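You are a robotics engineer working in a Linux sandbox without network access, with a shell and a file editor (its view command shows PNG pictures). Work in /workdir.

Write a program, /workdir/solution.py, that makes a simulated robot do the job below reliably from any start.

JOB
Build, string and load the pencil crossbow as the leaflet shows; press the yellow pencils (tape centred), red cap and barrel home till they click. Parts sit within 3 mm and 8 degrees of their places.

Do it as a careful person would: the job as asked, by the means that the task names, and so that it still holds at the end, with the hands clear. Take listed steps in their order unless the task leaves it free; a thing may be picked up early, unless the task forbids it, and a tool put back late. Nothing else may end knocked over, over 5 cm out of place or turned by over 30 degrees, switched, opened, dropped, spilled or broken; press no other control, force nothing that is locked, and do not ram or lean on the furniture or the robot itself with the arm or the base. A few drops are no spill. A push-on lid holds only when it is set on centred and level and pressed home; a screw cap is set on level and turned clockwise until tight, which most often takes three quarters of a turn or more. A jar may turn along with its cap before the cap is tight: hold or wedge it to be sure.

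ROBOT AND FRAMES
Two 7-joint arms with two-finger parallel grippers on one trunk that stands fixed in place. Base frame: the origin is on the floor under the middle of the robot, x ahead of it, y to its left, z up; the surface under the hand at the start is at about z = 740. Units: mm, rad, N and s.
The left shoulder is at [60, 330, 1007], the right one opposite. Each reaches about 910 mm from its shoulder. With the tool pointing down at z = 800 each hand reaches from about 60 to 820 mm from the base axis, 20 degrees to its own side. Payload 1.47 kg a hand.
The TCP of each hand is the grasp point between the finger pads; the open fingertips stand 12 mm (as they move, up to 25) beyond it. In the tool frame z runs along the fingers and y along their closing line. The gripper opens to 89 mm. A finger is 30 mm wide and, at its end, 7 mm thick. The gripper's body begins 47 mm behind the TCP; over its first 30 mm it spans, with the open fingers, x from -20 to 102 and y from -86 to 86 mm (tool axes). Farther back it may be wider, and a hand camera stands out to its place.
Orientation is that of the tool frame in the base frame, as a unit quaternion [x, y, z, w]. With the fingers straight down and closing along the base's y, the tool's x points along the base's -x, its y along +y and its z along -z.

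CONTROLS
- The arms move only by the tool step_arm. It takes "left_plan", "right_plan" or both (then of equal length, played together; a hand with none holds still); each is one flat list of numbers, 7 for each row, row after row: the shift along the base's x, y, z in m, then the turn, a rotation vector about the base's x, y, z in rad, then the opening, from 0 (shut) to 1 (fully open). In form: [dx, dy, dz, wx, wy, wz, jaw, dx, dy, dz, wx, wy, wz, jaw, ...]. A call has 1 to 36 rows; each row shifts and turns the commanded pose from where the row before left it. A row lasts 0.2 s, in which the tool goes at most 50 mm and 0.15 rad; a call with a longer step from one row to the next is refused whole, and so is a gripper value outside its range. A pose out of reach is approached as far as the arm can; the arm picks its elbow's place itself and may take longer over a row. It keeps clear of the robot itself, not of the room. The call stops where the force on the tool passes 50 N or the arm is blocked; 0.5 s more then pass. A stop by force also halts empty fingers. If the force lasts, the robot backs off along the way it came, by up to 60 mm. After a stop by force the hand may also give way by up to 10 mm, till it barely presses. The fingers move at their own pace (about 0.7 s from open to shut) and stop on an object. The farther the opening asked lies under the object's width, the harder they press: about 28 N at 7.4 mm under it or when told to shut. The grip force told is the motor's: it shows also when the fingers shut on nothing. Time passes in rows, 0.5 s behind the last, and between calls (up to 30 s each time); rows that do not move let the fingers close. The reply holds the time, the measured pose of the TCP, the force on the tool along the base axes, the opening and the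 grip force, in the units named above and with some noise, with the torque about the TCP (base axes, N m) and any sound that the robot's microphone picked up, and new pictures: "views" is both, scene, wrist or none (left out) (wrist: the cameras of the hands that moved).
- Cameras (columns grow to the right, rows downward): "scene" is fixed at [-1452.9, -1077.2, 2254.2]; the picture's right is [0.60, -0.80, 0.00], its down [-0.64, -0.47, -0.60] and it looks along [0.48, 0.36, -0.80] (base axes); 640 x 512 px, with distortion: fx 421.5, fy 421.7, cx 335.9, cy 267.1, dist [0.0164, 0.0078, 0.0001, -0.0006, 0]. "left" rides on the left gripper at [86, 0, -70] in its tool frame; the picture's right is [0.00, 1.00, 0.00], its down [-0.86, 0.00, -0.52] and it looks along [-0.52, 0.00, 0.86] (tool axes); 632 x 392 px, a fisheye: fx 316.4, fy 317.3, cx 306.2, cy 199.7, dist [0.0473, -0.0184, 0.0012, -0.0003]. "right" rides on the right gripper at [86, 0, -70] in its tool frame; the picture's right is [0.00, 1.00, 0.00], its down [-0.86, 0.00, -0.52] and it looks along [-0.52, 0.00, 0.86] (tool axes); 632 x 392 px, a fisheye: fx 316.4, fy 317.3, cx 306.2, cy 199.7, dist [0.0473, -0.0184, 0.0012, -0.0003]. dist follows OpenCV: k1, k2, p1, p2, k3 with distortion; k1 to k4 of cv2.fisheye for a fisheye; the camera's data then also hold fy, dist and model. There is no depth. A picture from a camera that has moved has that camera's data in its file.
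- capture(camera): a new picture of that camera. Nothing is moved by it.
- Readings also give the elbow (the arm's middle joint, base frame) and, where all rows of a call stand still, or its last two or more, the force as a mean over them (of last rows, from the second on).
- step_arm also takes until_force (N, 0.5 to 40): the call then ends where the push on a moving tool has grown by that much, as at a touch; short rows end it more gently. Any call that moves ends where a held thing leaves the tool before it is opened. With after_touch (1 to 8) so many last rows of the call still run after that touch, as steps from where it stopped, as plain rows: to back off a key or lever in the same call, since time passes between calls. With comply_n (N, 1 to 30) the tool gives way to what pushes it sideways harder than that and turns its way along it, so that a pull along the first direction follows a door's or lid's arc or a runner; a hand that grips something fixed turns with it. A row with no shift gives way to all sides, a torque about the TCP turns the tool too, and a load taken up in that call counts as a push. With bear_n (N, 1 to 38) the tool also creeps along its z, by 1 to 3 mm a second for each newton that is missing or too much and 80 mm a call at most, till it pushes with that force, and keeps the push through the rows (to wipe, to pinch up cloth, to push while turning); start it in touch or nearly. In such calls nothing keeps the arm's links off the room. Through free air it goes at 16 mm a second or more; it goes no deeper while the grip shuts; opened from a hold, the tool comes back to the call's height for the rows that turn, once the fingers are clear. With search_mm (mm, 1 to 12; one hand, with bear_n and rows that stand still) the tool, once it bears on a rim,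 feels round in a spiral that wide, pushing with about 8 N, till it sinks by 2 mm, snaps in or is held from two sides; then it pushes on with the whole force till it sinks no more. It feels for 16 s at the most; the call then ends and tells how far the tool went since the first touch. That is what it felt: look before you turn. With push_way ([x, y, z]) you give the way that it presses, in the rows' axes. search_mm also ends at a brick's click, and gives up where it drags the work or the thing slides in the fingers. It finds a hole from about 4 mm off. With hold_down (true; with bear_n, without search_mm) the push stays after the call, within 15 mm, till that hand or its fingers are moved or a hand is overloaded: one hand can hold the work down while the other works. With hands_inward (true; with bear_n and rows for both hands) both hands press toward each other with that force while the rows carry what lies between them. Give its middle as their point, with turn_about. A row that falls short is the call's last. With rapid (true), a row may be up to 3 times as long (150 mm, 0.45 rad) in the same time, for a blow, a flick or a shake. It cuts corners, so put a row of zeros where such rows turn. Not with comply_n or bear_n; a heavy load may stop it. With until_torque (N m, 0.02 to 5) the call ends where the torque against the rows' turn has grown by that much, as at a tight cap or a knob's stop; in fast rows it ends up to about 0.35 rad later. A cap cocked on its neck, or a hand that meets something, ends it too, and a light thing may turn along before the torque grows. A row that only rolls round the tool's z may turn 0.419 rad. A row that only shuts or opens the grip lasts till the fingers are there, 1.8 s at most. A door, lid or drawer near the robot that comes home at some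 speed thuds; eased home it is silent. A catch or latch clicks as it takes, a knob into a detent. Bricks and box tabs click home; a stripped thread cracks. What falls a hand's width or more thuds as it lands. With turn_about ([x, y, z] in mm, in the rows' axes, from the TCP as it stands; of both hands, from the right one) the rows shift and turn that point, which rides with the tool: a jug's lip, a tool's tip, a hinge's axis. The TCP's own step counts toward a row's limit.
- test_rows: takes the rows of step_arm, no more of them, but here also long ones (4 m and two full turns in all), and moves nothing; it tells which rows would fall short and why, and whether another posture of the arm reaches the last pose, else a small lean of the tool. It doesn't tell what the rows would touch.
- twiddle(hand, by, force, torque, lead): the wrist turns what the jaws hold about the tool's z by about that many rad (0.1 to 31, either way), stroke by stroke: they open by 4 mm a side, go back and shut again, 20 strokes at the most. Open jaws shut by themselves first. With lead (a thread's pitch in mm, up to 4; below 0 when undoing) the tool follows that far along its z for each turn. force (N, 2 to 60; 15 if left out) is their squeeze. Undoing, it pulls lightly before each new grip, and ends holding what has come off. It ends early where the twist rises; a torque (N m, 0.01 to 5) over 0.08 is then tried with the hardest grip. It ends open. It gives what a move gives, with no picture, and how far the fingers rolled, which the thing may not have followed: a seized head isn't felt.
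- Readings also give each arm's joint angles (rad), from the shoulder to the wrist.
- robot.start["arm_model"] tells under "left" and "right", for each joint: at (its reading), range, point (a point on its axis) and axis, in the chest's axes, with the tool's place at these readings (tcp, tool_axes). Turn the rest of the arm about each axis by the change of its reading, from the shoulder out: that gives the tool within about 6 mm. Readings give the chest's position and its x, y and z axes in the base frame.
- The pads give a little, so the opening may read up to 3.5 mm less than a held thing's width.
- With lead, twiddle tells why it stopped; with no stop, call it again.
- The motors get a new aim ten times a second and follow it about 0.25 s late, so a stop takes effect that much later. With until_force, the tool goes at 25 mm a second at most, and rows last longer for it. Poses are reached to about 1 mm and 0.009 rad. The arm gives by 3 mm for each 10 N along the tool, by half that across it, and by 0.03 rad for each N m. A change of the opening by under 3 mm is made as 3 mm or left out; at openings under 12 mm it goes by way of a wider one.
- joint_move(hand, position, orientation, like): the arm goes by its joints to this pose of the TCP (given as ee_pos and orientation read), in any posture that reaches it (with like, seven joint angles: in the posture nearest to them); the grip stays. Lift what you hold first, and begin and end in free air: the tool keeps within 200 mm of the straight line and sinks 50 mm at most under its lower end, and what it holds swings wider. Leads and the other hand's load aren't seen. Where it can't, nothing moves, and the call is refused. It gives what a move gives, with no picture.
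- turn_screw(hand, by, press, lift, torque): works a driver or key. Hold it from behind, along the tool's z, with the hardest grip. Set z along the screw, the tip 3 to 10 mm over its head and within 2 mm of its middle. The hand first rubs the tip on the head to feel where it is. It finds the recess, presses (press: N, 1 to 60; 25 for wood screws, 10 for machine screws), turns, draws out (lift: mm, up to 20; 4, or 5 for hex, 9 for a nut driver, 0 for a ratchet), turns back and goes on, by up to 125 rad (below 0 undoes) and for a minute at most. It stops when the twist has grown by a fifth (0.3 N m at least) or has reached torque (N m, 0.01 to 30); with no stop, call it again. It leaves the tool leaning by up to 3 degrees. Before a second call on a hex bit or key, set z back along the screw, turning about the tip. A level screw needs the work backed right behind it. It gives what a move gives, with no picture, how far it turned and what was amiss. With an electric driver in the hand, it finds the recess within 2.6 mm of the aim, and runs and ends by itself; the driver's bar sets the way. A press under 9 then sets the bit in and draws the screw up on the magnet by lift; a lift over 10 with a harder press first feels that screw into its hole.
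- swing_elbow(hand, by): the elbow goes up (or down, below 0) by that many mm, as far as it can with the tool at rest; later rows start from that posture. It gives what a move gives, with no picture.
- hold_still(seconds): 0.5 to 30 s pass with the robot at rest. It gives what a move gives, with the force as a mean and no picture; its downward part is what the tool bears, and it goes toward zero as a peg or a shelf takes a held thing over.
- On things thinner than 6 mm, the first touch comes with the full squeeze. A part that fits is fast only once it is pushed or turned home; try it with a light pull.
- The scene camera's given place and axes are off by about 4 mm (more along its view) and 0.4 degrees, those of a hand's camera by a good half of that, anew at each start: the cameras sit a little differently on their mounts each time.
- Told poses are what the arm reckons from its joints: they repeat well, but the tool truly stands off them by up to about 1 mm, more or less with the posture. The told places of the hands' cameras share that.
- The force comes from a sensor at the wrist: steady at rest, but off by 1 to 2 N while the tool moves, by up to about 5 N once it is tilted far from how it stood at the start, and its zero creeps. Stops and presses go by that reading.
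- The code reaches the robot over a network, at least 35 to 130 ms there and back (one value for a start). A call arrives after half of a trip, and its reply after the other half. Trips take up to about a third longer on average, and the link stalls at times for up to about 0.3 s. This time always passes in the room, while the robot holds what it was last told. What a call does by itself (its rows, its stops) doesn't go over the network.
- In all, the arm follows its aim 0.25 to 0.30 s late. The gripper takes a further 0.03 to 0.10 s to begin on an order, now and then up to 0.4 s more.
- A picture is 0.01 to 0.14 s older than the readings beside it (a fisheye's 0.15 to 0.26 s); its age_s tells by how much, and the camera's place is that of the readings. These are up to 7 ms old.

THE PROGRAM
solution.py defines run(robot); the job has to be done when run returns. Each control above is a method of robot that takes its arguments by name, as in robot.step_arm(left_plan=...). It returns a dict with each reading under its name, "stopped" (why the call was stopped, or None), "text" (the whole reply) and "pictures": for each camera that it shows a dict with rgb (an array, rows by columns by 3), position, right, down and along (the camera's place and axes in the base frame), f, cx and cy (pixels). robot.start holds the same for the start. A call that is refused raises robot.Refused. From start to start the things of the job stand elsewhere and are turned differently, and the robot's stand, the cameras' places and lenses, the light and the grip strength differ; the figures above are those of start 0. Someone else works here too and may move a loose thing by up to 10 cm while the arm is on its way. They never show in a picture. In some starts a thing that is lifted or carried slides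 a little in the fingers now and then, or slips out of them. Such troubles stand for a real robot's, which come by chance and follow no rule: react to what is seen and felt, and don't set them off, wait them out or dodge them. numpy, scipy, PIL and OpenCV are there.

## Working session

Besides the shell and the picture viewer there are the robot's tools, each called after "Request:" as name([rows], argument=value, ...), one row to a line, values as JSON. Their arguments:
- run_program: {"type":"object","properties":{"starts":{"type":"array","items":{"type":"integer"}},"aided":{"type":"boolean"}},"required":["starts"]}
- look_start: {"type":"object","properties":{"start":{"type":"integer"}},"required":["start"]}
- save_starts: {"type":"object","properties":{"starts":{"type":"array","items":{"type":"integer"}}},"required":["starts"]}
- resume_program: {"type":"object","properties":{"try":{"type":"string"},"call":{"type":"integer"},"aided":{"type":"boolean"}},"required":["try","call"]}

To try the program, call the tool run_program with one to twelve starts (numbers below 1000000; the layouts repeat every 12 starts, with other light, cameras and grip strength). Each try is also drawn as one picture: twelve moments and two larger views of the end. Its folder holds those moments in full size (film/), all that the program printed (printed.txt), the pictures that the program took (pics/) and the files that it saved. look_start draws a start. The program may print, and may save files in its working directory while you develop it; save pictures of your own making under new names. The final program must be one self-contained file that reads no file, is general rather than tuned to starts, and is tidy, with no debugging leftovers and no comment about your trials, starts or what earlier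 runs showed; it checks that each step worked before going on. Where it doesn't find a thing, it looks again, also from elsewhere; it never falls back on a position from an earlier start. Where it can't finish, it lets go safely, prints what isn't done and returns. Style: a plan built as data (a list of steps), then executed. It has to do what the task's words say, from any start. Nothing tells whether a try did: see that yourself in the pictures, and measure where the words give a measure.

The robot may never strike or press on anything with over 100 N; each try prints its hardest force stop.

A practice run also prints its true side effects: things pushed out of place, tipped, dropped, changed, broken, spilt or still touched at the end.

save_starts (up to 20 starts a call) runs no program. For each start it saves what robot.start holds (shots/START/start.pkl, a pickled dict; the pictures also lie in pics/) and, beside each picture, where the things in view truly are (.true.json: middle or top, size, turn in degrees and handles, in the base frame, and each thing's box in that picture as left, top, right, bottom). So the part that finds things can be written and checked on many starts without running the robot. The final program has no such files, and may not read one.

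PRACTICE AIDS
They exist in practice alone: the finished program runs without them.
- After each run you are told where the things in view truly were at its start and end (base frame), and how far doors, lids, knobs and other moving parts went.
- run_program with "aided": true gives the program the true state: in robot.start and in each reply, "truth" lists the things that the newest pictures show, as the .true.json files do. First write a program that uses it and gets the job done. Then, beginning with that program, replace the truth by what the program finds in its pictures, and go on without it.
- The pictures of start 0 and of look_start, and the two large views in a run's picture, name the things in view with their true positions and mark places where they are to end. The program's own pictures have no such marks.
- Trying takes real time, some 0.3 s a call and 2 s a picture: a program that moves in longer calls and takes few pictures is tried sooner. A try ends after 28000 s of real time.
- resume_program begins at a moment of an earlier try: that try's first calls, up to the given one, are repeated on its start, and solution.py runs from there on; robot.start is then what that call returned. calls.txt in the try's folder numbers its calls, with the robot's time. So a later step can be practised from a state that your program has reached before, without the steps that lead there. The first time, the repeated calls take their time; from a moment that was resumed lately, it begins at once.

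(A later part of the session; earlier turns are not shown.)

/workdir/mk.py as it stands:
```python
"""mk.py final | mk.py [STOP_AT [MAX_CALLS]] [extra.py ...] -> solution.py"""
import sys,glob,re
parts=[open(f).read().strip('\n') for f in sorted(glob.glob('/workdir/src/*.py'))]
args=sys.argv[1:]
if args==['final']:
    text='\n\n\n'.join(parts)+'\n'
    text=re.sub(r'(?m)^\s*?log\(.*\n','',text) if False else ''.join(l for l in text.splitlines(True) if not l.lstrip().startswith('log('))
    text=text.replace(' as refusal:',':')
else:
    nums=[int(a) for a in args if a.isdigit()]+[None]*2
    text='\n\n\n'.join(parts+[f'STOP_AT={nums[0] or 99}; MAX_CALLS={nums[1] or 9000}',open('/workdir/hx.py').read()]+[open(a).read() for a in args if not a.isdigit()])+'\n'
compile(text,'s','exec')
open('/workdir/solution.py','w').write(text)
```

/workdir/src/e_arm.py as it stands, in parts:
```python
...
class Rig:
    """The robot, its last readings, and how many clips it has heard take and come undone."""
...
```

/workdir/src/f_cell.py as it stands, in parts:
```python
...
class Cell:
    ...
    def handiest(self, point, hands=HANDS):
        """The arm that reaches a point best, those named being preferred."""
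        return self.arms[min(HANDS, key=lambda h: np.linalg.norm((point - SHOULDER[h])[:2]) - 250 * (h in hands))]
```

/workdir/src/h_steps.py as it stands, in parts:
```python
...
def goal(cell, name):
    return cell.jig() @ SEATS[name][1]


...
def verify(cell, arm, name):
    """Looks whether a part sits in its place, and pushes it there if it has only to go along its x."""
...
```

```bash
cd /workdir && cat src/e_arm.py src/f_cell.py
```

```text
# ---------------------------------------------------------------- moving the arms

FULL_OPENING = 89.0
SHOULDER = {"left": np.array([60.0, 330.0, 1007.0]), "right": np.array([60.0, -330.0, 1007.0])}
PARK = {hand: shift(275, 490 * side, 1060) @ turn(EZ, 180 + 37 * side) @ DOWN for hand, side in zip(HANDS, (1, -1))}
WRIST, REACH = 247.0, 730.0


def stance(T):
    """A tool pose as place, lean from the vertical (a rotation vector) and yaw."""
    axis = np.cross(-EZ, T[:3, 2])
    lean = unit(axis) * np.arctan2(np.linalg.norm(axis), -T[2, 2])
    return np.r_[T[:3, 3], lean, heading(-rotation(-lean) @ T[:3, 0])]


def from_stance(s):
    return pose(rotation(s[3:6]), s[:3]) @ turn(EZ, s[6]) @ DOWN


def leaning(yaw, toward, degrees):
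    """A tool orientation whose fingers point some degrees off the vertical, toward a heading."""
    return turn(EZ, toward) @ turn(EY, -degrees) @ turn(EZ, yaw - toward) @ DOWN


def between(stances, mm, rad):
    """Poses along straight legs through the stances, no farther apart than the given steps."""
    poses = []
    for a, b in zip(stances, stances[1:]):
        d = b - a
        turning = np.hypot(np.linalg.norm(d[3:6]), np.radians(d[6]) * (1 + 0.3 * np.linalg.norm(a[3:6] + b[3:6])))
        count = int(np.ceil(max(np.linalg.norm(d[:3]) / mm, turning / rad, 1e-3)))
        poses += [from_stance(a + d * (k + 1) / count) for k in range(count)]
    return poses


class Chain:
    """An arm's joints, for choosing postures with the elbow up and room left in every joint."""

    def __init__(self, start, hand):
        self.hand, model = hand, start["arm_model"][hand]
        chest = pose(np.array(start["chest axes"], float).T, start["chest position"])
        self.at, self.range = np.array(model["at"]), np.array(model["range"])
        self.points, self.axes = apply(chest, model["point"]), unit(np.array(model["axis"]) @ chest[:3, :3].T)
        self.tool = chest @ pose(Rotation.from_matrix(np.array(model["tool_axes"]).T).as_matrix(), model["tcp"])

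    def forward(self, joints):
        """The tool's pose, and the joints' points and axes."""
        T, points, axes = np.eye(4), [], []
        for point, axis, change in zip(self.points, self.axes, joints - self.at):
            points.append(apply(T, point))
            axes.append(T[:3, :3] @ axis)
            R = rotation(axis * change)
            T = T @ pose(R, point - R @ point)
        return T @ self.tool, np.array(points), np.array(axes)

    def links(self, joints):
        """Points along the arm from the elbow to the hand."""
        T, points, _ = self.forward(joints)
        line = [points[3], points[5], apply(T, [0, 0, -WRIST]), points[6]]
        return np.vstack([np.linspace(a, b, 10) for a, b in zip(line, line[1:])])

    def posture(self, target):
        """Elbow-up joint angles for a tool pose, or None where it lies at or beyond the arm's limits."""
        offset = apply(target, [0, 0, -WRIST]) - SHOULDER[self.hand]
        if np.linalg.norm(offset) > REACH:
            return None
        side = -1 if self.hand == "left" else 1
        joints, free = np.array([side * np.radians(heading(offset)), 0.2, 0, 2, 0, 1, 0]), [0, 1, 3, 4, 5, 6]
        for _ in range(30):
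            T, points, axes = self.forward(joints)
            miss = twist_between(T, target) * [1, 1, 1, 300, 300, 300]
            if np.linalg.norm(miss) < 0.5:
                joints[6] = np.radians(wrap(np.degrees(joints[6])))
                spare = np.ptp(self.range, axis=1) / 2 - np.abs(joints - self.range.mean(1))
                return joints if joints[3] > 0.3 and abs(joints[5]) > 0.2 and spare.min() > 0.15 else None
            J = np.hstack([np.cross(axes, T[:3, 3] - points), 300 * axes])[free].T
            step = np.linalg.solve(J.T @ J + 30 * np.eye(6), J.T @ miss)
            joints[free] += step / max(1, np.abs(step).max() / 0.5)
        return None


class Arm:
    """One arm with its gripper and camera. Poses are the tool's true ones, as far as they are known."""

    def __init__(self, rig, hand):
        self.rig, self.hand = rig, hand
        self.mount = Mount(self.reading(), rig.robot.start["pictures"][hand])
        self.chain = Chain(rig.robot.start, hand)
        self.jaw = FULL_OPENING
        self.load, self.width = None, 0.0

    def read(self, name):
        return np.array(self.rig.reply[f"{self.hand}_{name}"], float)

    def reading(self):
        return pose(Rotation.from_quat(self.read("orientation")).as_matrix(), self.read("ee_pos"))

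    def tool(self):
        return self.mount.true_tool(self.reading())

    def opening(self):
        return float(self.read("opening"))

    def force(self):
        return self.read("contact_force")

    def joints(self):
        return self.read("joint angles")

    def bearing(self, point):
        return heading(point - SHOULDER[self.hand])

    def stances(self, targets):
        """The stances from here through the targets, each yaw taken the way that the last joint can go."""
        side = 1 if self.hand == "left" else -1
        path = [stance(self.tool())]
        middle = path[0][6] - self.bearing(path[0][:3]) - side * np.degrees(self.joints()[6])
        for T in targets:
            s = stance(T)
            centre = middle + self.bearing(s[:3])
            short = path[-1][6] + wrap(s[6] - path[-1][6])
            s[6] = short if abs(short - path[-1][6]) < 12 or abs(short - centre) < 180 else centre + wrap(s[6] - centre)
            path.append(s)
        return path

    def row(self, twist):
        return np.r_[twist[:3] / 1000, twist[3:], self.jaw / FULL_OPENING]

    def rows(self, poses):
        return [self.row(twist_between(a, b)) for a, b in zip([self.tool()] + poses, poses)]

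    def still(self, count):
        return [self.row(np.zeros(6))] * count

    def plan(self, rows):
        return {self.hand + "_plan": [float(x) for row in rows for x in row]}

    def reaches(self, targets):
        """Whether the arm can go through all the targets from where it is."""
        rows = self.rows(between(self.stances(targets), 150, 0.45))
        try:
            return "every row is in reach" in self.rig.robot.test_rows(**self.plan(rows[:36]))["text"]
        except self.rig.robot.Refused:
            return False

    def play(self, rows, **options):
        """Sends rows. Gives the reason why they were stopped, if they were."""
        for k in range(0, len(rows), 36):
            self.rig.take(self.rig.robot.step_arm(**self.plan(rows[k:k + 36]), **options))
            if self.rig.reply["stopped"]:
                break
        return self.rig.reply["stopped"]

    def move(self, *targets, mm=45.0, rad=0.135, rest=0, **options):
        return self.play(self.rows(between(self.stances(targets), mm, rad)) + self.still(rest), **options)

    def swing(self, T, joints):
        """Goes to a pose in free air by the joints. Tells whether it got there."""
        told = self.mount.reading_for(T)
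        try:
            self.rig.take(self.rig.robot.joint_move(
                hand=self.hand, position=told[:3, 3].tolist(), like=joints.tolist(),
                orientation=Rotation.from_matrix(told[:3, :3]).as_quat().tolist()))
        except self.rig.robot.Refused as refusal:
            log("   refused", refusal)
            return False
        return self.at(T)

    def at(self, T):
        distance, degrees = apart(self.tool(), T)
        return distance < 6 and degrees < 4

    def settle(self, target, within=0.25):
        """Creeps up to a nearby pose until the readings agree with it."""
        for _ in range(4):
            if max(apart(self.tool(), target)) < within:
                break
            self.move(target, mm=10, rest=1)

    def lift(self, by, **options):
        return self.move(raised(self.tool(), by), mm=15, **options)

    def feel(self):
        self.play(self.still(3))
        return self.force()

    def set_jaw(self, opening):
        if opening != self.jaw:
            self.jaw = opening
            self.play(self.still(2))

    def look(self):
        picture = self.rig.robot.capture(camera=self.hand)["pictures"][self.hand]
        return View(self.hand, self.mount, picture, self.read("ee_pos"), self.opening())


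class Rig:
    """The robot, its last readings, and how many clips it has heard take and come undone."""

    def __init__(self, robot):
        self.robot, self.reply = robot, robot.start
        self.clicks = self.undone = 0
        self.arms = {hand: Arm(self, hand) for hand in HANDS}

    def take(self, reply):
        self.reply = reply
        self.clicks += any(word in str(reply.get("heard")) for word in ("snap", "click"))
        self.undone += "pop" in str(reply.get("heard"))
        if "passed its limit" in str(reply["stopped"]):
            raise Failure("a hand ran into something")

    def other(self, arm):
        return self.arms["left" if arm.hand == "right" else "right"]
# ---------------------------------------------------------------- knowing the table, and getting about over it

# x, y, z and yaw of the hands' views of the whole table
SURVEY = {"left": [(330, 400, 990, 36), (560, 400, 1045, 32), (560, 130, 1045, 2), (330, 130, 990, 0)],
          "right": [(330, -340, 990, -26), (560, -340, 1045, -25), (560, -100, 1045, 0), (330, -80, 990, 0)]}
# Views of one point: turn and lean of the hand, then the point's polar angle, side angle and distance from the camera
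CALIBRATION = [(0, 0, 20, 0, 200), (0, 25, 25, 0, 170), (55, 0, 30, 20, 150), (115, 0, 35, -15, 150), (175, 0, 35, 10, 150)]
CLOSE_UP = [(0, 0, 18, -28, 165), (0, 0, 18, 28, 165), (0, 0, 40, 0, 165)]
ROD_VIEWS = [(0, 0, 24, -22, 195), (0, 0, 24, 22, 195)]
CHECK_VIEWS = [(0, 0, 22, -25, 160), (0, 0, 22, 25, 160)]
SEARCH_ORDER = ("saddle", "cap", "tip", "yellow", "green", "barrel", "dart", "peg", "band")
# Margins round the boards, along x and y: where the parts are laid out, and where the table ends
LAID_OUT, TABLE_TOP = (-15, 200, -130, 60), (-25, 260, -170, 120)
WALL = 305.0  # from the middle of the rack to the wall on its left, at the least
SLIDING = (5, 5, 0.01, 1e-4, 1e-4, 0.04)


def around(point, reach):
    return point[0] - reach, point[0] + reach, point[1] - reach, point[1] + reach


def lifted(hand, T, z):
    """A tool pose brought up to a height, and in toward the shoulder as far as the arm's reach asks."""
    T = raised(T, max(z - T[2, 3], 0))
    wrist = apply(T, [0, 0, -WRIST]) - SHOULDER[hand]
    excess = np.linalg.norm(wrist[:2]) - np.sqrt(max((REACH - 8) ** 2 - wrist[2] ** 2, 0))
    return shift(*-unit(wrist[:2]) * max(excess, 0)) @ T


class Cell:
    """What is known of the things on the table: the furniture, the loose parts and those that are built in."""

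    def __init__(self, robot, kinds):
        self.rig = Rig(robot)
        self.arms = self.rig.arms
        self.kinds = kinds
        self.furniture, self.built, self.loose = {}, {}, []
        self.decoys, self.spoilt = [], []
        self.surveys = self.misses = self.attempt = self.clicks = 0
        self.holder = self.combed = self.unverified = None

    def bodies(self, without=()):
        return [b for b in [*self.furniture.values(), *self.built.values(), *self.loose] if b not in without]

    def jig(self):
        return self.furniture["jig"].T

    def move_furniture(self, kind, T):
        log("      moved", kind, rel(self.furniture[kind].T, T))
        for part in self.built.values() if kind == "jig" else ():
            part.T = T @ inverse(self.jig()) @ part.T
        self.furniture[kind].T = T

    # ------------------------------------------------------------ free room

    def room(self, arm, T, opening, limit=12.0, load=None, without=(), alone=False):
        """How far the hand at a pose, with its load, is from all else, up to a limit. Alone, it has no other hand to mind."""
        obstacles, other = self.bodies(without), self.rig.other(arm)
        wall = self.furniture["rack"].T[1, 3] + WALL if "rack" in self.furniture else np.inf
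        if not alone:
            obstacles += [Body(shape, other.tool()) for shape in hand_shapes(other.opening())]
        for mover in [Body(shape, T) for shape in hand_shapes(opening)] + ([Body(load.shape, T @ load.T)] if load else []):
            limit = min(clearance(mover, obstacles, limit), wall - apply(mover.T, mover.shape.corners)[:, 1].max())
            if limit < 0:
                break
        return limit

    def free(self, arm, poses, margin):
        """Whether the hand can go through poses, keeping as much of a margin as it has at their ends."""
        def room(T):
            return self.room(arm, T, arm.opening(), margin, arm.load)

        least = min(room(arm.tool()), max(room(poses[-1]), 1.0)) - 1
        return all(room(T) > least for T in poses)

    # ------------------------------------------------------------ travel

    def follow(self, arm, path, margin=14, **pace):
        """Goes along straight legs, if they are free and in reach. Tells whether it got to their end."""
        if not self.free(arm, between(arm.stances(path), 12, 0.1), margin) or not arm.reaches(path):
            return False
        arm.move(*path, rest=2, **pace)
        self.check_load(arm)
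        return arm.at(path[-1])

    def glide(self, arm, target):
        here = arm.tool()
        near = apart(here, target)[0] < 200 or arm.load
        low = max(here[2, 3], target[2, 3], TABLE + 80)
        paths = [[lifted(arm.hand, here, z), lifted(arm.hand, target, z), target] for z in low + np.array([0, 20, 40, 70, 110])]
        return any(self.follow(arm, path) for path in [[target]] * bool(near) + paths)

    def swing(self, arm, target):
        for z in TABLE + np.array([140, 210, 290]):
            start, end = lifted(arm.hand, arm.tool(), z), lifted(arm.hand, target, z)
            joints = arm.chain.posture(end)
            if joints is None:
                continue
            if not arm.at(start):
                arm.move(start)
                self.check_load(arm)
            if self.free(arm, [arm.chain.forward(q)[0] for q in np.linspace(arm.joints(), joints, 40)], 25):
                arrived = arm.swing(end, joints)
                self.check_load(arm)
                if arrived:
                    return self.follow(arm, [target])
        return False

    def travel(self, arm, target, opening=None):
        """Takes a hand through free air to a pose: by the joints where it is far, but low down with a load."""
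        other = self.rig.other(arm)
        if self.holder is None and target is not PARK[arm.hand]:
            self.park(other)
        if opening is not None and opening < arm.jaw and self.room(arm, arm.tool(), opening) > 3:
            arm.set_jaw(opening)
        distance, degrees = apart(arm.tool(), target)
        ways = [self.glide, self.swing] if arm.load or distance < 250 and degrees < 45 else [self.swing, self.glide]
        if not any(way(arm, target) for way in ways):
            log("   no direct way", stance(arm.tool()), stance(target))
            if not self.swing(arm, PARK[arm.hand]) or not any(way(arm, target) for way in ways):
                self.misses += 1
                raise Failure(f"the {arm.hand} hand found no way to its aim")
        if opening is not None:
            arm.set_jaw(opening)

    def park(self, arm):
        if not arm.at(PARK[arm.hand]):
            self.travel(arm, PARK[arm.hand])

    def check_load(self, arm):
        """Where the load has left the fingers, notes where to look for it."""
        if arm.load and arm.opening() < 0.5 * arm.width:
            part, arm.load = Part(arm.load.kind, arm.tool() @ arm.load.T), None
            part.T = raised(part.T, TABLE + 15 - part.middle()[2])
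            self.loose.append(part)
            raise Failure(f"the {part.kind} slipped out of the fingers")

    # ------------------------------------------------------------ looking

    def viewpoint(self, arm, point, yaw, lean, polar, side, distance):
        """A tool pose that is free and in reach, from which the camera sees a point as nearly as it can the way asked."""
        ray = unit([-np.sin(np.radians(polar)), np.tan(np.radians(side)), np.cos(np.radians(polar))])
        for farther, more in sorted(itertools.product((0, 20, 45), (0, 10, 20, 30)), key=sum):
            R = leaning(yaw, arm.bearing(point), lean + more)
            T = shift(*point - apply(R, arm.mount.place()[:3, 3] + (distance + farther) * ray)) @ R
            if self.room(arm, T, FULL_OPENING, 16) > 15 and self.room(arm, T, arm.jaw, 5) > 4 and arm.chain.posture(T) is not None:
                return T
        return None

    def inspect(self, arm, point, wishes, yaws=None):
        """Pictures of a point. After a miss they are taken from another side."""
        if self.holder is None:
            self.park(self.rig.other(arm))
        side = 1 if arm.hand == "left" else -1
        if yaws is None:
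            yaws = arm.bearing(point) + 180 + np.array([0, 110, -110, 55, -55, 150, -150])
            if np.linalg.norm(arm.tool()[:3, 3] - point) < 150:
                yaws = np.r_[stance(arm.tool())[6], yaws]
        choices = ([self.viewpoint(arm, point, yaw + side * wish[0], *wish[1:]) for wish in wishes] for yaw in np.roll(yaws, -self.misses))
        best = []
        for poses in choices:
            best = max(best, [T for T in poses if T is not None], key=len)
            if len(best) == len(wishes):
                break
        if not best:
            raise Failure("a place can't be seen from anywhere")
        views = []
        for T in best:
            self.travel(arm, T, FULL_OPENING)
            views.append(arm.look())
        return views

    def refit(self, kind, views, screens=(), reach=3):
        """Finds a piece of furniture again near where it was. Tells whether it was there."""
        known = self.furniture[kind]
        body, screens = Part(kind, known.T, SLIDING), self.bodies([known]) + list(screens)
        align(body, views, grid(reach, reach, 0), screens, most=400)
        fit([body], views, (4, 3, 2, 1.5), screens)
        log("      refit", kind, round(body.score, 2), round(body.support))
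        if body.score > 0.42 and body.support > 40:
            self.move_furniture(kind, body.T)
            return True
        return False

    def survey(self):
        """Looks over the whole table, and finds the furniture and the parts that are missing."""
        views = []
        for hand, places in SURVEY.items():
            for x, y, z, yaw in places:
                self.travel(self.arms[hand], shift(x, y, z) @ turn(EZ, yaw) @ DOWN, FULL_OPENING)
                views.append(self.arms[hand].look())
            learn_wood(views[-len(places):])
        for kind in BOARDS + ("leaflet",):
            if kind not in self.furniture:
                self.furniture[kind] = find_furniture(kind, views, self.bodies())
                log("   furniture", kind, self.furniture[kind].middle(), round(heading(self.furniture[kind].T[:3, 0]), 1), round(self.furniture[kind].score, 2))
            elif kind in BOARDS and not self.refit(kind, views, reach=8):
                self.move_furniture(kind, find_furniture(kind, views, [b for b in self.furniture.values() if b.kind != kind]).T)
        if not self.surveys:
            self.calibrate()
            for kind in BOARDS[1:]:
                self.refit(kind, views)
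        self.spot_parts(views)
        self.surveys += 1

    def calibrate(self):
        point, views = apply(self.jig(), [-10, 0, 55]), []
        for hand, side in (("right", -1), ("left", 1)):
            arm = self.arms[hand]
            views += self.inspect(arm, point, CALIBRATION, [arm.bearing(point) + side * a for a in (30, 50, 75)])
        jig = calibrate(Part("jig", self.jig(), ON_TABLE), views)
        log("   calibrated", round(jig.score, 2), [arm.mount.error for arm in self.arms.values()])
        if jig.score < 0.6 or any(np.abs(arm.mount.error / Mount.SPREAD).max() > 5 for arm in self.arms.values()):
            self.furniture = {}
            for arm in self.arms.values():
                arm.mount.error = np.zeros_like(Mount.SPREAD)
            raise Failure("the jig was not made out")
        self.move_furniture("jig", jig.T)

    def span(self, boards, margins):
        """The least and most x, and then y, of some boards with margins around them."""
        corners = np.vstack([apply(self.furniture[board].T, SHAPES[board].corners) for board in boards])
        return np.c_[corners.min(0), corners.max(0)][:2].ravel() + margins

    def spot_parts(self, views):
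        """Looks for the parts that are missing: at first where they are laid out, later all over the table."""
        for kind in SEARCH_ORDER:
            area, heights = self.span(BOARDS, TABLE_TOP), (25, 17, 5, 33, 45, 57, 69)
            if not self.surveys:
                area, heights = (self.span(["rack"], 0), [25]) if kind in RODS else (self.span(BOARDS, LAID_OUT), [17])
            for _ in range(self.kinds.count(kind) - sum(part.kind == kind for part in self.bodies())):
                known = self.bodies() + [d for d in self.decoys if d.kind == kind][-3:]
                spots = sight(kind, views, area, known, heights, 8 if COLOURS[kind] == "rough" else 3 if self.surveys else 1)
                part = identify(kind, spots, views, self.bodies(), False)
                self.loose += [part] if part else []

    def make_out(self, guess, views, reach):
        """The part at or near a guess in close pictures, or None."""
        known, spot = self.bodies([guess]) + [arm.load for arm in self.arms.values() if arm.load], guess.spot()
        area = np.clip(around(spot[:3, 3], reach), *self.span(BOARDS, TABLE_TOP).reshape(2, 2).repeat(2, 0).T) + [-4, 4, -4, 4]
        spots = sight(guess.kind, views, area, known, range(5, 76, 7))
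        if guess.colour in HUES and guess.kind not in RODS:
            spots = [focused(sighted, guess.colour, views) for sighted in spots]
        if not spots or guess.colour == "rough" and apart(spots[0], spot)[0] > 5:
            spots.append(spot)
        part = identify(guess.kind, spots, views, known, True, guess.T)
        least = LEAST_MERIT[guess.kind] - 0.03 * min(self.misses, 4)
        return part if part and part.convincing() and part.merit > least else None

    def study(self, guess, arm):
        """Takes a close look at a loose part, and at those next to it. Gives the part as it truly lies, or None."""
        for _ in range(3):
            point = guess.middle()
            if guess.kind in RODS:
                aslant = sorted(heading(guess.T[:3, 0]) + np.arange(45, 360, 90), key=lambda yaw: -abs(wrap(yaw - arm.bearing(point))))
                views = self.inspect(arm, point, ROD_VIEWS, aslant)
            else:
                views = self.inspect(arm, point, CLOSE_UP)
            for kind in BOARDS:
                if gap(guess, self.furniture[kind], 40) < 40:
                    self.refit(kind, views)
            part = self.make_out(guess, views, 18)
            if part is None or part.merit < LEAST_MERIT[part.kind] + 0.12:
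                part = max(filter(None, [part, self.make_out(guess, views, 140)]), key=lambda part: part.merit, default=None)
            self.loose.remove(guess)
            if part is None:
                self.decoys.append(guess)
                self.misses += 1
                return None
            self.loose.append(part)
            if np.linalg.norm(part.middle() - point) < 30:
                break
            guess = part
        for other in [other for other in self.loose if other is not part and gap(part, other, 26) < 26]:
            seen = self.make_out(other, views, 12) or other
            other.T, other.score = seen.T, seen.score
            if gap(part, other, 0) < -3:
                self.loose.remove(other)
        log("   studied", part.kind, part.middle(), "tilt", round(angle(part.T[:3, 2], EZ), 1), "yaw", round(heading(part.T[:3, 0]), 1), round(part.score, 2), TRUTH(part))
        return part

    def locate(self, kind, hands, near, besides=None):
        """A loose part of a kind, freshly studied: the one nearest to a point."""
        for _ in range(7):
            guesses = [part for part in self.loose if part.kind == kind and part is not besides]
            if not guesses:
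                self.survey()
                continue
            guess = min(guesses, key=lambda part: np.linalg.norm(part.middle() - near))
            part = self.study(guess, self.handiest(guess.middle(), hands))
            if part:
                return part
        raise Failure(f"no {kind} was found")

    def handiest(self, point, hands=HANDS):
        """The arm that reaches a point best, those named being preferred."""
        return self.arms[min(HANDS, key=lambda h: np.linalg.norm((point - SHOULDER[h])[:2]) - 250 * (h in hands))]
```

```bash
cd /workdir && cat lg.sh; cat resume.txt; ls runs/027_start143 | head -50; grep -n "CHECKPOINT" runs/027_start143/log.txt | head -30; grep -n "CHECKPOINT" runs/025_start120/log.txt | head -8
```

```text
#!/bin/bash
# lg.sh run_start [from [to]] : condensed log
awk -v a=${2:-0} -v b=${3:-99999} '($1+0>=a && $1+0<=b) || $1!~/^[0-9]+$/' /workdir/runs/$1/log.txt | grep -v -E "${SKIP:- sight | fit | refit | moved | slide |CHECKPOINT}" | sed -E 's/ +/ /g; s/\[ /[/g; s/ \]/]/g' | cut -c1-${W:-190}
calls.txt
cp_01.pkl
cp_02.pkl
cp_03.pkl
cp_04.pkl
cp_05.pkl
cp_06.pkl
cp_07.pkl
cp_08.pkl
cp_09.pkl
cp_10.pkl
cp_11.pkl
cp_12.pkl
cp_13.pkl
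cp_14.pkl
cp_15.pkl
cp_16.pkl
cp_17.pkl
cp_18.pkl
cp_19.pkl
cp_20.pkl
film
film.png
k_0007_survey.pkl
k_0010_survey.pkl
k_0014_survey.pkl
k_0017_survey.pkl
k_0024_survey.pkl
k_0027_survey.pkl
k_0030_survey.pkl
k_0033_survey.pkl
k_0036_calibrate.pkl
k_0039_calibrate.pkl
k_0043_calibrate.pkl
k_0048_calibrate.pkl
k_0053_calibrate.pkl
k_0061_calibrate.pkl
k_0064_calibrate.pkl
k_0068_calibrate.pkl
k_0073_calibrate.pkl
k_0078_calibrate.pkl
k_0081_study.pkl
k_0084_study.pkl
k_0087_study.pkl
k_0091_lastlook.pkl
k_0103_sightload.pkl
k_0116_examine.pkl
k_0119_examine.pkl
k_0124_study.pkl
k_0127_study.pkl
95: 119 CHECKPOINT 1 cpu 36 rss 266 23:39
112: 159 CHECKPOINT 2 cpu 38 rss 266 23:40
119: 174 CHECKPOINT 3 cpu 39 rss 266 23:40
136: 213 CHECKPOINT 4 cpu 43 rss 266 23:41
143: 232 CHECKPOINT 5 cpu 44 rss 268 23:42
160: 271 CHECKPOINT 6 cpu 46 rss 268 23:42
177: 312 CHECKPOINT 7 cpu 51 rss 269 23:44
192: 357 CHECKPOINT 8 cpu 58 rss 279 23:45
199: 377 CHECKPOINT 9 cpu 59 rss 279 23:46
254: 497 CHECKPOINT 10 cpu 64 rss 286 23:50
391: 883 CHECKPOINT 11 cpu 106 rss 297 00:04
435: 971 CHECKPOINT 12 cpu 114 rss 297 00:10
471:1055 CHECKPOINT 13 cpu 169 rss 297 00:15
488:1101 CHECKPOINT 14 cpu 172 rss 297 00:16
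495:1120 CHECKPOINT 15 cpu 173 rss 297 00:17
542:1219 CHECKPOINT 16 cpu 189 rss 297 00:22
547:1225 CHECKPOINT 17 cpu 189 rss 297 00:22
600:1348 CHECKPOINT 18 cpu 213 rss 297 00:27
605:1354 CHECKPOINT 19 cpu 214 rss 297 00:28
611:1360 CHECKPOINT 20 cpu 214 rss 297 00:28
62: 124 CHECKPOINT 1 cpu 32 rss 265 21:20
79: 169 CHECKPOINT 2 cpu 35 rss 266 21:21
86: 184 CHECKPOINT 3 cpu 36 rss 266 21:21
103: 225 CHECKPOINT 4 cpu 40 rss 266 21:23
110: 244 CHECKPOINT 5 cpu 41 rss 266 21:23
127: 282 CHECKPOINT 6 cpu 43 rss 266 21:24
144: 319 CHECKPOINT 7 cpu 46 rss 269 21:25
161: 362 CHECKPOINT 8 cpu 54 rss 279 21:27
```

```bash
cd /workdir && export OMP_NUM_THREADS=1 && cat > x2.py <<'E'
Rig.undone=0
_press=press
def press(cell,name):
    if name=='second yellow pencil':
        cell.attempt=0
        verify(cell,cell.handiest(goal(cell,name)[:3,3]),name)
    _press(cell,name)
PLAN=[((press if a is _press else a),n) for a,n in PLAN]
E
echo /workdir/runs/027_start143/cp_04.pkl > resume.txt; python mk.py 5 2000 x2.py; SKIP=zzz ./lg.sh 027_start143 174 235
```

```text
 174 refit jig 0.73 1358
 174 moved jig [0.29 -0.04 -0. 0. 0. 0.01]
 174 verify first yellow pencil [-0.2 -0.09 0.13 -0. -0.13 0.26] [0.72, 0.72] [1.93, 1.93] ERR [-0.71 0.11 -0.27] true yaw -90.0 tilt 0
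 174 CHECKPOINT 3 cpu 39 rss 266 23:40
 174 STEP lay second yellow pencil 0 215.8
 181 refit rack 0.7 1261
 181 moved rack [0.16 -0.12 0. -0. 0. -0.04]
 181 sight yellow 0.95 [385.99 437.28 766.]
 181 fit yellow [385.67 433.75 764.3] tilt 0 [0.67 0.6 1.76] True
 181 studied yellow [385.67 433.75 764.3] tilt 0.1 yaw 14.4 0.67 ERR [-1.33 0.75 -0.7] true yaw -76.0 tilt 0
 181 choose yellow 3360 2161 244 120 left cost 2.31 w 8 open 19 drop 8.0 tip [-72. 0. -3.5] lean 0>0 yaw -166>-180 seatcost 0.0
 185 last look [0.22 0.01 -0. -0.01 -0. -0.06] 0.64 0.67
 192 picked [-0.42 0.01 0.82 -0.36 -0.08 0.08] opening 8.0 width 8 force [-0.1 0.6 0.5]
 197 refit jig 0.75 562
 197 moved jig [-0.29 0.01 0. 0. 0. -0.05]
 197 in hand [0.22 -0.01 -0.05 -0.01 -0.03 -0.01] 0.48 slid [0.86 -0.01 0.17 -0.01 0.16 -0.] 0.48 ERR [-1.18 0.62 -0.54] true yaw -90.0 tilt 2
 204 lowered [0.44 -0.22 0.56 0.21 -0.02 0.22] touch
 213 refit jig 0.77 1448
 213 moved jig [0.16 0.07 0. 0. 0. 0.08]
 213 verify second yellow pencil [0.38 0.43 1.57 0. -0.69 0.09] [0.5, 0.52] [1.51, 1.56] ERR [-1.08 0.17 1.17] true yaw -90.0 tilt 37
 213 CHECKPOINT 4 cpu 43 rss 266 23:41
 213 STEP press second yellow pencil 0 260.7
 224 # 277.8 {'heard': 'snap'}
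 224 pressed 19 [-1.1 1.48 -0.81 0.09 -0.25 0.04] [0.2 0.5 0.7] 1
 232 refit jig 0.75 1334
 232 moved jig [0.12 0.03 -0. 0. 0. -0.01]
 232 verify second yellow pencil [-0.19 0.11 0.04 -0. -0.24 0.14] [0.55, 0.55] [1.58, 1.58] ERR [-0.62 0.73 -0.36] true yaw -90.0 tilt 14
 232 CHECKPOINT 5 cpu 44 rss 268 23:42
 232 STEP lay first green pencil 0 284.1
```

Request:
resume_program(try="027_start143", call=213, aided=true)

```text
start 143: the program ran to its end; ended at 337 s after 66 calls; force stops 0; side effects: none; picture: runs/028_start143/film.png
truly, at the start (base frame, mm): crossbow jig middle [415.0, 72.0, 774.0], turned -90.0 degrees; stock pencil middle [406.0, 356.0, 765.0], turned 14.0 degrees; stock pencil middle [416.0, 317.0, 765.0], turned 14.0 degrees; cross saddle middle [565.0, 37.0, 750.0], turned -160.0 degrees; wound band middle [259.0, 42.0, 746.0], turned 103.0 degrees; wound band middle [400.0, -193.0, 755.0], turned -90.0 degrees; banded clothes peg middle [336.0, -309.0, 763.0], turned 174.0 degrees; string tip middle [381.0, -163.0, 763.0], turned 20.0 degrees; string tip middle [395.0, -107.0, 765.0], turned 132.0 degrees; eraser-tipped dart middle [362.0, 262.0, 766.0], turned -166.0 degrees; taped pencil middle [387.0, 433.0, 765.0], turned -76.0 degrees; taped pencil middle [396.0, 395.0, 765.0], turned -76.0 degrees; cross cap middle [653.0, -225.0, 748.0], turned -166.0 degrees; short barrel middle [485.0, 292.0, 765.0], turned 14.0 degrees; bowstring middle [398.0, -115.0, 760.0]; clip board middle [395.0, -208.0, 750.0], turned -90.0 degrees
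truly, at the end (base frame, mm): crossbow jig middle [415.0, 72.0, 774.0], turned -90.0 degrees; stock pencil middle [406.0, 356.0, 765.0], turned 14.0 degrees; stock pencil middle [416.0, 317.0, 765.0], turned 14.0 degrees; cross saddle middle [415.0, 27.0, 798.0], turned -180.0 degrees; wound band middle [259.0, 42.0, 746.0], turned 103.0 degrees; wound band middle [400.0, -193.0, 755.0], turned -90.0 degrees; banded clothes peg middle [336.0, -309.0, 763.0], turned 174.0 degrees; string tip middle [381.0, -163.0, 763.0], turned 20.0 degrees; string tip middle [395.0, -107.0, 765.0], turned 132.0 degrees; eraser-tipped dart middle [362.0, 262.0, 766.0], turned -166.0 degrees; taped pencil middle [415.0, 31.0, 797.0], turned -90.0 degrees; taped pencil middle [415.0, 23.0, 797.0], turned -90.0 degrees; cross cap middle [653.0, -225.0, 748.0], turned -166.0 degrees; short barrel middle [485.0, 292.0, 765.0], turned 14.0 degrees; pencil board middle [397.0, 353.0, 753.0], turned -76.0 degrees; clip board middle [395.0, -208.0, 750.0], turned -90.0 degrees
Stopped because dev stop. Not done: lay first green pencil; lay second green pencil; lay cap; press cap; thread_on right band; thread_on left band; thread_on peg; straighten right tip; lay barrel; press barrel; first_tip right tip; confirm right band; second_tip left tip; confirm left band; check_string left tip; load dart; confirm right tip; confirm peg
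calls 279 cpu 4
```

```bash
cd /workdir && SKIP="refit|moved" ./lg.sh 028_start143
```

```text
 213 STEP press second yellow pencil 0 260.8
 219 verify second yellow pencil [0.51 0.55 1.68 0. -0.65 -0.06] [0.5, 0.5] [1.51, 1.53] ERR [-0.81 0.38 1.28] true yaw -90.0 tilt 37
 229 shoved [0.01 -0.33 0.18 0.33 0.11 -0.06] None [0.1 0. 0.3]
 238 verify second yellow pencil [8.82 0.18 0.08 0. 0.06 -0.05] [0.62, 0.66] [1.4, 1.67] ERR [0.42 0.21 -0.32] true yaw -90.0 tilt 60
 248 shoved [-0.5 -0.16 0.5 0.33 -0.01 0.41] None [-0.1 0.6 0.4]
 257 verify second yellow pencil [-0.07 0.27 0.09 0. -0.09 -0.11] [0.65, 0.65] [1.68, 1.68] ERR [-0.63 0.11 -0.31] true yaw -90.0 tilt 60
 268 # 326.3 {'heard': 'snap'}
 268 pressed 19 [1.13 -1.26 -0.31 0.07 0.09 0.31] [-0.1 0.9 2.] 1
 276 verify second yellow pencil [0.03 -0.04 0.21 0. 0.13 0.11] [0.76, 0.76] [1.87, 1.87] ERR [0.13 1.01 -0.18] true yaw -90.0 tilt 60
 279 END 336.8 cpu 4
```

```bash
cd /workdir && export OMP_NUM_THREADS=1 && echo /workdir/runs/025_start120/cp_04.pkl > resume.txt; SKIP="refit|moved" ./lg.sh 025_start120 184 246; grep -n "pop" runs/027_start1{34,36,39,43}/log.txt | head; grep CHECKPOINT runs/027_start139/log.txt | tail -4
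```

```text
 184 verify first yellow pencil [0.04 -0.06 0.14 0. -0.04 0.27] [0.74, 0.74] [2.02, 2.01] ERR [0.85 -0.05 -0.26] true yaw -94.0 tilt 0
 184 CHECKPOINT 3 cpu 36 rss 266 21:21
 184 STEP lay second yellow pencil 0 222.4
 191 sight yellow 0.94 [379.17 536.18 759.]
 191 fit yellow [381.36 537.19 764.29] tilt 0 [0.7 0.61 1.82] True
 191 studied yellow [381.36 537.19 764.29] tilt 0.1 yaw 1.7 0.7 ERR [-0.64 0.19 -0.71] true yaw -88.0 tilt 0
 191 choose yellow 3360 1960 250 129 left cost 2.36 w 8 open 19 drop 8.0 tip [-72. 0. -3.5] lean 0>0 yaw -178>176 seatcost 0.0
 197 last look [0.12 -0.36 -0. 0. -0. -0.01] 0.65 0.7
 204 picked [0.88 -0.09 0.29 0.23 0.06 -0.08] opening 7.9 width 8 force [-0.1 0.2 -0.4]
 209 in hand [0.08 -0.01 -0.01 0. -0.02 0.01] 0.48 slid [-2.64 0.01 -2.28 0.01 -0.79 0.02] 0.5 ERR [-0.42 -0.12 -2.12] true yaw -93.0 tilt 25
 216 lowered [0.07 -0.32 0.05 -0.12 -0.13 0.18] touch
 225 verify second yellow pencil [-0.34 0.06 1.76 0. -0.36 0.26] [0.58, 0.62] [1.55, 1.66] ERR [-0.2 -0.41 1.36] true yaw -94.0 tilt 38
 225 CHECKPOINT 4 cpu 40 rss 266 21:23
 225 STEP press second yellow pencil 0 269.6
 236 # 286.4 {'heard': 'snap'}
 236 pressed 19 [-1.15 0.84 -1.06 0.01 -0.01 0.13] [-0.8 0.2 0.5] 1
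 244 verify second yellow pencil [-0.04 -0.46 -0.02 0. -0.01 0.28] [0.6, 0.6] [1.73, 1.73] ERR [0.12 -0.17 -0.42] true yaw -94.0 tilt 22
 244 CHECKPOINT 5 cpu 41 rss 266 21:23
 244 STEP lay first green pencil 0 292.6
runs/027_start134/log.txt:484:1060    # 1357.3 {'heard': 'pop, pop'}
runs/027_start136/log.txt:456: 974    # 1284.8 {'heard': 'pop'}
runs/027_start139/log.txt:506:1015    # 1308.5 {'heard': 'pop'}
runs/027_start143/log.txt:569:1301    # 1712.5 {'heard': 'pop'}
 941 CHECKPOINT 17 cpu 153 rss 292 00:11
1062 CHECKPOINT 18 cpu 176 rss 292 00:18
1068 CHECKPOINT 19 cpu 176 rss 292 00:18
1074 CHECKPOINT 20 cpu 177 rss 292 00:18
```

Request:
resume_program(try="025_start120", call=225, aided=true)

```text
start 120: the program ran to its end; ended at 347 s after 66 calls; force stops 0; side effects: none; picture: runs/029_start120/film.png
truly, at the start (base frame, mm): crossbow jig middle [391.0, 184.0, 774.0], turned -94.0 degrees; stock pencil middle [384.0, 457.0, 765.0], turned 2.0 degrees; stock pencil middle [385.0, 417.0, 765.0], turned 2.0 degrees; cross saddle middle [350.0, -268.0, 750.0], turned -61.0 degrees; wound band middle [530.0, 201.0, 746.0], turned -32.0 degrees; wound band middle [405.0, -88.0, 755.0], turned -90.0 degrees; banded clothes peg middle [334.0, -55.0, 763.0], turned 116.0 degrees; string tip middle [333.0, 23.0, 751.0], turned 16.0 degrees; string tip middle [350.0, -7.0, 763.0], turned 101.0 degrees; eraser-tipped dart middle [320.0, 375.0, 766.0], turned -178.0 degrees; taped pencil middle [382.0, 537.0, 765.0], turned -88.0 degrees; taped pencil middle [383.0, 497.0, 765.0], turned -88.0 degrees; cross cap middle [551.0, -160.0, 754.0], turned 111.0 degrees; short barrel middle [447.0, 378.0, 765.0], turned 2.0 degrees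; clip board middle [400.0, -103.0, 750.0], turned -90.0 degrees; bowstring middle [327.0, 5.0, 753.0]
truly, at the end (base frame, mm): crossbow jig middle [391.0, 184.0, 774.0], turned -94.0 degrees; stock pencil middle [384.0, 457.0, 765.0], turned 2.0 degrees; stock pencil middle [385.0, 417.0, 765.0], turned 2.0 degrees; cross saddle middle [388.0, 139.0, 798.0], turned -4.0 degrees; wound band middle [530.0, 201.0, 746.0], turned -32.0 degrees; wound band middle [405.0, -88.0, 755.0], turned -90.0 degrees; banded clothes peg middle [334.0, -55.0, 763.0], turned 116.0 degrees; string tip middle [333.0, 23.0, 751.0], turned 16.0 degrees; string tip middle [350.0, -7.0, 763.0], turned 101.0 degrees; eraser-tipped dart middle [320.0, 375.0, 766.0], turned -178.0 degrees; taped pencil middle [388.0, 143.0, 797.0], turned -94.0 degrees; taped pencil middle [387.0, 135.0, 797.0], turned -94.0 degrees; cross cap middle [551.0, -160.0, 754.0], turned 111.0 degrees; short barrel middle [447.0, 378.0, 765.0], turned 2.0 degrees; pencil board middle [374.0, 456.0, 753.0], turned -88.0 degrees
Stopped because dev stop. Not done: lay first green pencil; lay second green pencil; lay cap; press cap; thread_on right band; thread_on left band; thread_on peg; straighten right tip; lay barrel; press barrel; first_tip right tip; confirm right band; second_tip left tip; confirm left band; check_string left tip; load dart; confirm right tip; confirm peg
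calls 291 cpu 4
```

```bash
cd /workdir && SKIP="refit|moved" ./lg.sh 029_start120; SKIP="refit|moved| slide | sight | fit " ./lg.sh 027_start139 941 1130
```

```text
 225 STEP press second yellow pencil 0 269.7
 231 verify second yellow pencil [-0.45 0.01 1.75 0. -0.31 0.23] [0.55, 0.57] [1.52, 1.6] ERR [-0.24 -0.45 1.35] true yaw -94.0 tilt 38
 241 shoved [-0.17 0.44 0.13 0.11 -0.01 0.37] None [-0.3 0.3 -0.7]
 250 verify second yellow pencil [8.34 0.28 0.2 -0. 0.06 0.07] [0.64, 0.67] [1.42, 1.69] ERR [0.57 0.2 -0.2] true yaw -94.0 tilt 60
 260 shoved [0.48 -0.64 0.15 -0.01 0.11 -0.05] None [-0.3 0.2 -0.8]
 269 verify second yellow pencil [0.68 0.1 0.17 -0. -0.05 0.37] [0.68, 0.68] [1.71, 1.71] ERR [-0.2 0.61 -0.23] true yaw -94.0 tilt 60
 280 # 335.9 {'heard': 'snap'}
 280 pressed 19 [0.25 0.57 -0.36 0.24 -0.26 0.13] [1.3 0.7 1.4] 1
 288 verify second yellow pencil [-0. -0.11 0.26 -0. -0.09 0.42] [0.68, 0.68] [1.8, 1.79] ERR [0.3 0.15 -0.14] true yaw -94.0 tilt 60
 291 END 347.3 cpu 4
 941 verify right band [-0.04 -0.09 0.23 -0.94 -1. -1.04] [0.78, 0.78] [1.53, 1.54] ERR [-0.65 0.24 0.83] true yaw -86.0 tilt 180
 941 CHECKPOINT 17 cpu 153 rss 292 00:11
 941 STEP second_tip left tip 0 1194.5
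 956 studied tip [373.02 219.77 780.2] tilt 0.0 yaw -176.3 0.81 ERR [-0.98 -0.23 0.2] true yaw 94.0 tilt 0
 956 choose tip 168 336 1 1 left cost 0.61 w 6.2 open 17.2 drop 0.0 tip [-5.45 -0. 13.99] lean 0>0 yaw 80>162 seatcost 0.0
 962 last look [-0.29 0.08 0. -0.04 0.01 0.03] 0.74 0.81
 966 picked [0.18 0.31 -0.04 -0.25 -0.06 0.12] opening 5.2 width 6.2 force [-0.4 -0.1 -0.5]
 976 lowered [0.03 0.18 0.09 0.11 -0.12 0.07] touch
 988 studied tip [374.7 267.2 780.35] tilt 0.0 yaw -90.4 0.71 ERR [-0.3 0.2 0.35] true yaw 180.0 tilt 0
 988 choose tip 4188 721 8 1 right cost 1.56 w 23 open 34 drop 0.0 tip [0. 0. -5.5] lean 0>0 yaw -90>-175 seatcost 0.0
 997 last look [-0.03 -0.16 -0. -0. -0.05 0.02] 0.76 0.71
1004 picked [-0.26 0.63 0.46 0.4 -0.08 -0.12] opening 23.2 width 23 force [-0.6 0. 0.2]
1008 hold 4.5 [-150. 50. 33.5] [481.69 304.79 794.8 -0.5 -0.14 0. -90.]
1015 # 1308.5 {'heard': 'pop'}
1015 held [1.78 -5.43 -1.18 -0.92 0.2 0.25] [-0.4 0.9 21.3]
1016 in hand [0.6 -0.15 -0.02 0.02 -0.06 0.] 0.71 slid [1.66 -0.11 -1.2 0.02 -0.04 0.01] 0.68 ERR [-1.46 0.18 -0.47] true yaw 95.0 tilt 1
1016 guides -0.04 [-0.02 -0.02] [0.57, 0.5]
1021 touch [0.26 -0.22 -0.35 0.02 -0.05 -0.19] True
1062 verify left tip [0. 0.25 0.09 -0.03 2.1 0.] [0.86, 0.86] [2.32, 2.32] ERR [-0.57 0.01 -0.1] true yaw 95.0 tilt 3
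1062 CHECKPOINT 18 cpu 176 rss 292 00:18
1062 STEP confirm left band 0 1363.9
1068 verify left band [-0.57 -0.05 -0.23 0.19 0.89 -0.47] [0.79, 0.79] [1.53, 1.52] ERR [-1.1 0.22 0.37] true yaw -86.0 tilt 0
1068 CHECKPOINT 19 cpu 176 rss 292 00:18
1068 STEP check_string left tip 0 1368.1
1074 string [0.9 0.9 0.9 0.9 0.7 0.3 0. 0. 0. 0.3 0.7 0.9 0.9 0.9 0.9 0.9 0.9 0.8 0.7 0.6 0.6]
1074 string [1. 1. 1. 1. 1. 1. 1. 1. 1. 1. 0.9 0.4 0. 0. 0. 0. 0.4 0.9 0.9 0.9 0.9]
1074 CHECKPOINT 20 cpu 177 rss 292 00:18
1074 STEP load dart 0 1372.3
```

```bash
cd /workdir && export OMP_NUM_THREADS=1 && echo /workdir/runs/027_start139/cp_18.pkl > resume.txt; echo "Rig.undone=1" > x2.py; python mk.py 99 1300 x2.py; SKIP="refit|moved| slide | sight | fit " ./lg.sh 027_start139 1074 1400 | head -40
```

```text
1074 string [0.9 0.9 0.9 0.9 0.7 0.3 0. 0. 0. 0.3 0.7 0.9 0.9 0.9 0.9 0.9 0.9 0.8 0.7 0.6 0.6]
1074 string [1. 1. 1. 1. 1. 1. 1. 1. 1. 1. 0.9 0.4 0. 0. 0. 0. 0.4 0.9 0.9 0.9 0.9]
1074 CHECKPOINT 20 cpu 177 rss 292 00:18
1074 STEP load dart 0 1372.3
1205 FAILURE no dart was found load>locate
1205 STEP load dart 1 1528.6
1249 studied dart [373.94 401.35 765.88] tilt 0.0 yaw 173.4 0.76 ERR [-0.06 -0.65 -0.12] true yaw 173.0 tilt 1
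1249 choose dart 480 140 1 1 left cost 0.38 w 3 open 14 drop 0.0 tip [-19. 0. -5.] lean 0>0 yaw 173>-85 seatcost 0.0
1255 last look [0.4 0.27 0. 0. -0.02 0.07] 0.74 0.76
1262 picked [0.58 0.33 -0.4 0.11 -0.15 0.14] opening 3.2 width 3 force [-0.5 0.1 0.2]
1267 in hand [0.28 0.04 -0.05 0. 0.03 -0.01] 0.49 slid [2.38 0.07 -1.73 0. -0.91 -0.02] 0.48 ERR [-0.84 -0.44 -0.1] true yaw -85.0 tilt 2
1267 guides -0.76 [0.02] [0.26]
1272 touch [-0.15 -0.14 -5.48 0. 0.03 0.07] False
1272 FAILURE the dart did not meet its guides load>mount>enter
1272 STEP load dart 2 1614.3
1289 studied dart [455.26 6.59 752.74] tilt 5.7 yaw -85.1 0.82 ERR [-0.74 -0.41 0.74] true yaw -85.0 tilt 11
1289 choose dart 480 260 40 12 right cost 0.92 w 3 open 14 drop 0.0 tip [-19.52 0. -3.97] lean 2>8 yaw 95>94 seatcost 0.0
1298 last look [0.3 -0.07 -0.03 -0. 0.03 0.03] 0.83 0.82
1305 picked [-0.46 0.39 0.26 -0.18 0.12 -0.12] opening 3.2 width 3 force [-1.1 -1. 4.3]
1312 FAILURE the jig is not where it was load>mount>enter>sight_load
1312 STEP load dart 3 1657.7
1319 lowered [-0.22 -0.49 1.02 0. 0. 0.] touch
1363 studied dart [394.05 -28.6 754.19] tilt 2.9 yaw -85.1 0.83 ERR [-0.95 0.4 1.19] true yaw -85.0 tilt 9
1363 choose dart 480 260 22 14 right cost 0.58 w 3 open 14 drop 0.0 tip [-19. 0. -5.] lean 3>0 yaw -85>-85 seatcost 0.0
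1369 last look [0.63 -0.46 -0.03 0. -0.01 0.06] 0.84 0.83
1376 picked [0.35 -0.38 -0.85 -0.14 0.01 0.15] opening 3.2 width 3 force [-0.4 -0.4 0.3]
1381 in hand [0.31 -0.11 -0.04 -0. 0.03 0.02] 0.7 slid [0.26 -0.14 -0.01 0. 0.5 0.03] 0.7 ERR [-0.76 -0.3 0.85] true yaw -85.0 tilt 19
1381 guides -0.57 [0.02] [0.19]
1386 touch [-0.13 -0.41 -3.85 -0.09 -0.37 -0.14] False
1386 FAILURE the dart did not meet its guides load>mount>enter
1386 STEP load dart 4 1747.5
```

Request:
resume_program(try="027_start139", call=1062, aided=true)

```text
start 139: the program ran to its end; ended at 1670 s after 239 calls; force stops 0; side effects: xb dart is still touched; picture: runs/030_start139/film.png
truly, at the start (base frame, mm): crossbow jig middle [444.0, 185.0, 774.0], turned -85.0 degrees; stock pencil middle [449.0, 474.0, 765.0], turned -6.0 degrees; stock pencil middle [445.0, 434.0, 765.0], turned -6.0 degrees; cross saddle middle [506.0, -165.0, 759.0], turned -63.0 degrees; wound band middle [266.0, 1.0, 746.0], turned -93.0 degrees; wound band middle [429.0, -76.0, 755.0], turned -92.0 degrees; banded clothes peg middle [364.0, -260.0, 754.0], turned -32.0 degrees; string tip middle [562.0, 81.0, 752.0], turned 5.0 degrees; string tip middle [547.0, 51.0, 748.0], turned -37.0 degrees; eraser-tipped dart middle [374.0, 402.0, 766.0], turned 174.0 degrees; taped pencil middle [459.0, 553.0, 765.0], turned -96.0 degrees; taped pencil middle [454.0, 514.0, 765.0], turned -96.0 degrees; cross cap middle [607.0, 248.0, 748.0], turned -153.0 degrees; short barrel middle [500.0, 387.0, 765.0], turned -6.0 degrees; clip board middle [424.0, -91.0, 750.0], turned -92.0 degrees; pencil board middle [440.0, 475.0, 753.0], turned -96.0 degrees
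truly, at the end (base frame, mm): crossbow jig middle [444.0, 185.0, 774.0], turned -85.0 degrees; stock pencil middle [438.0, 205.0, 804.0], turned -85.0 degrees; stock pencil middle [446.0, 206.0, 804.0], turned -85.0 degrees; wound band middle [394.0, 136.0, 796.0], turned -86.0 degrees; banded clothes peg middle [435.0, 292.0, 811.0], turned -86.0 degrees; string tip middle [369.0, 134.0, 804.0], turned -85.0 degrees; string tip middle [526.0, 146.0, 804.0], turned 95.0 degrees; eraser-tipped dart middle [458.0, 8.0, 855.0], turned -86.0 degrees; taped pencil middle [447.0, 144.0, 797.0], turned -85.0 degrees; taped pencil middle [448.0, 136.0, 797.0], turned -85.0 degrees; cross cap middle [449.0, 121.0, 810.0], turned -85.0 degrees; short barrel middle [452.0, 91.0, 815.0], turned -85.0 degrees; bowstring middle [448.0, 140.0, 816.0]; clip board middle [424.0, -91.0, 750.0], turned -92.0 degrees; crossbow leaflet middle [802.0, 177.0, 873.0], turned -95.0 degrees
1244 FAILURE no dart was found load>locate
enough
calls 1301 cpu 29
```

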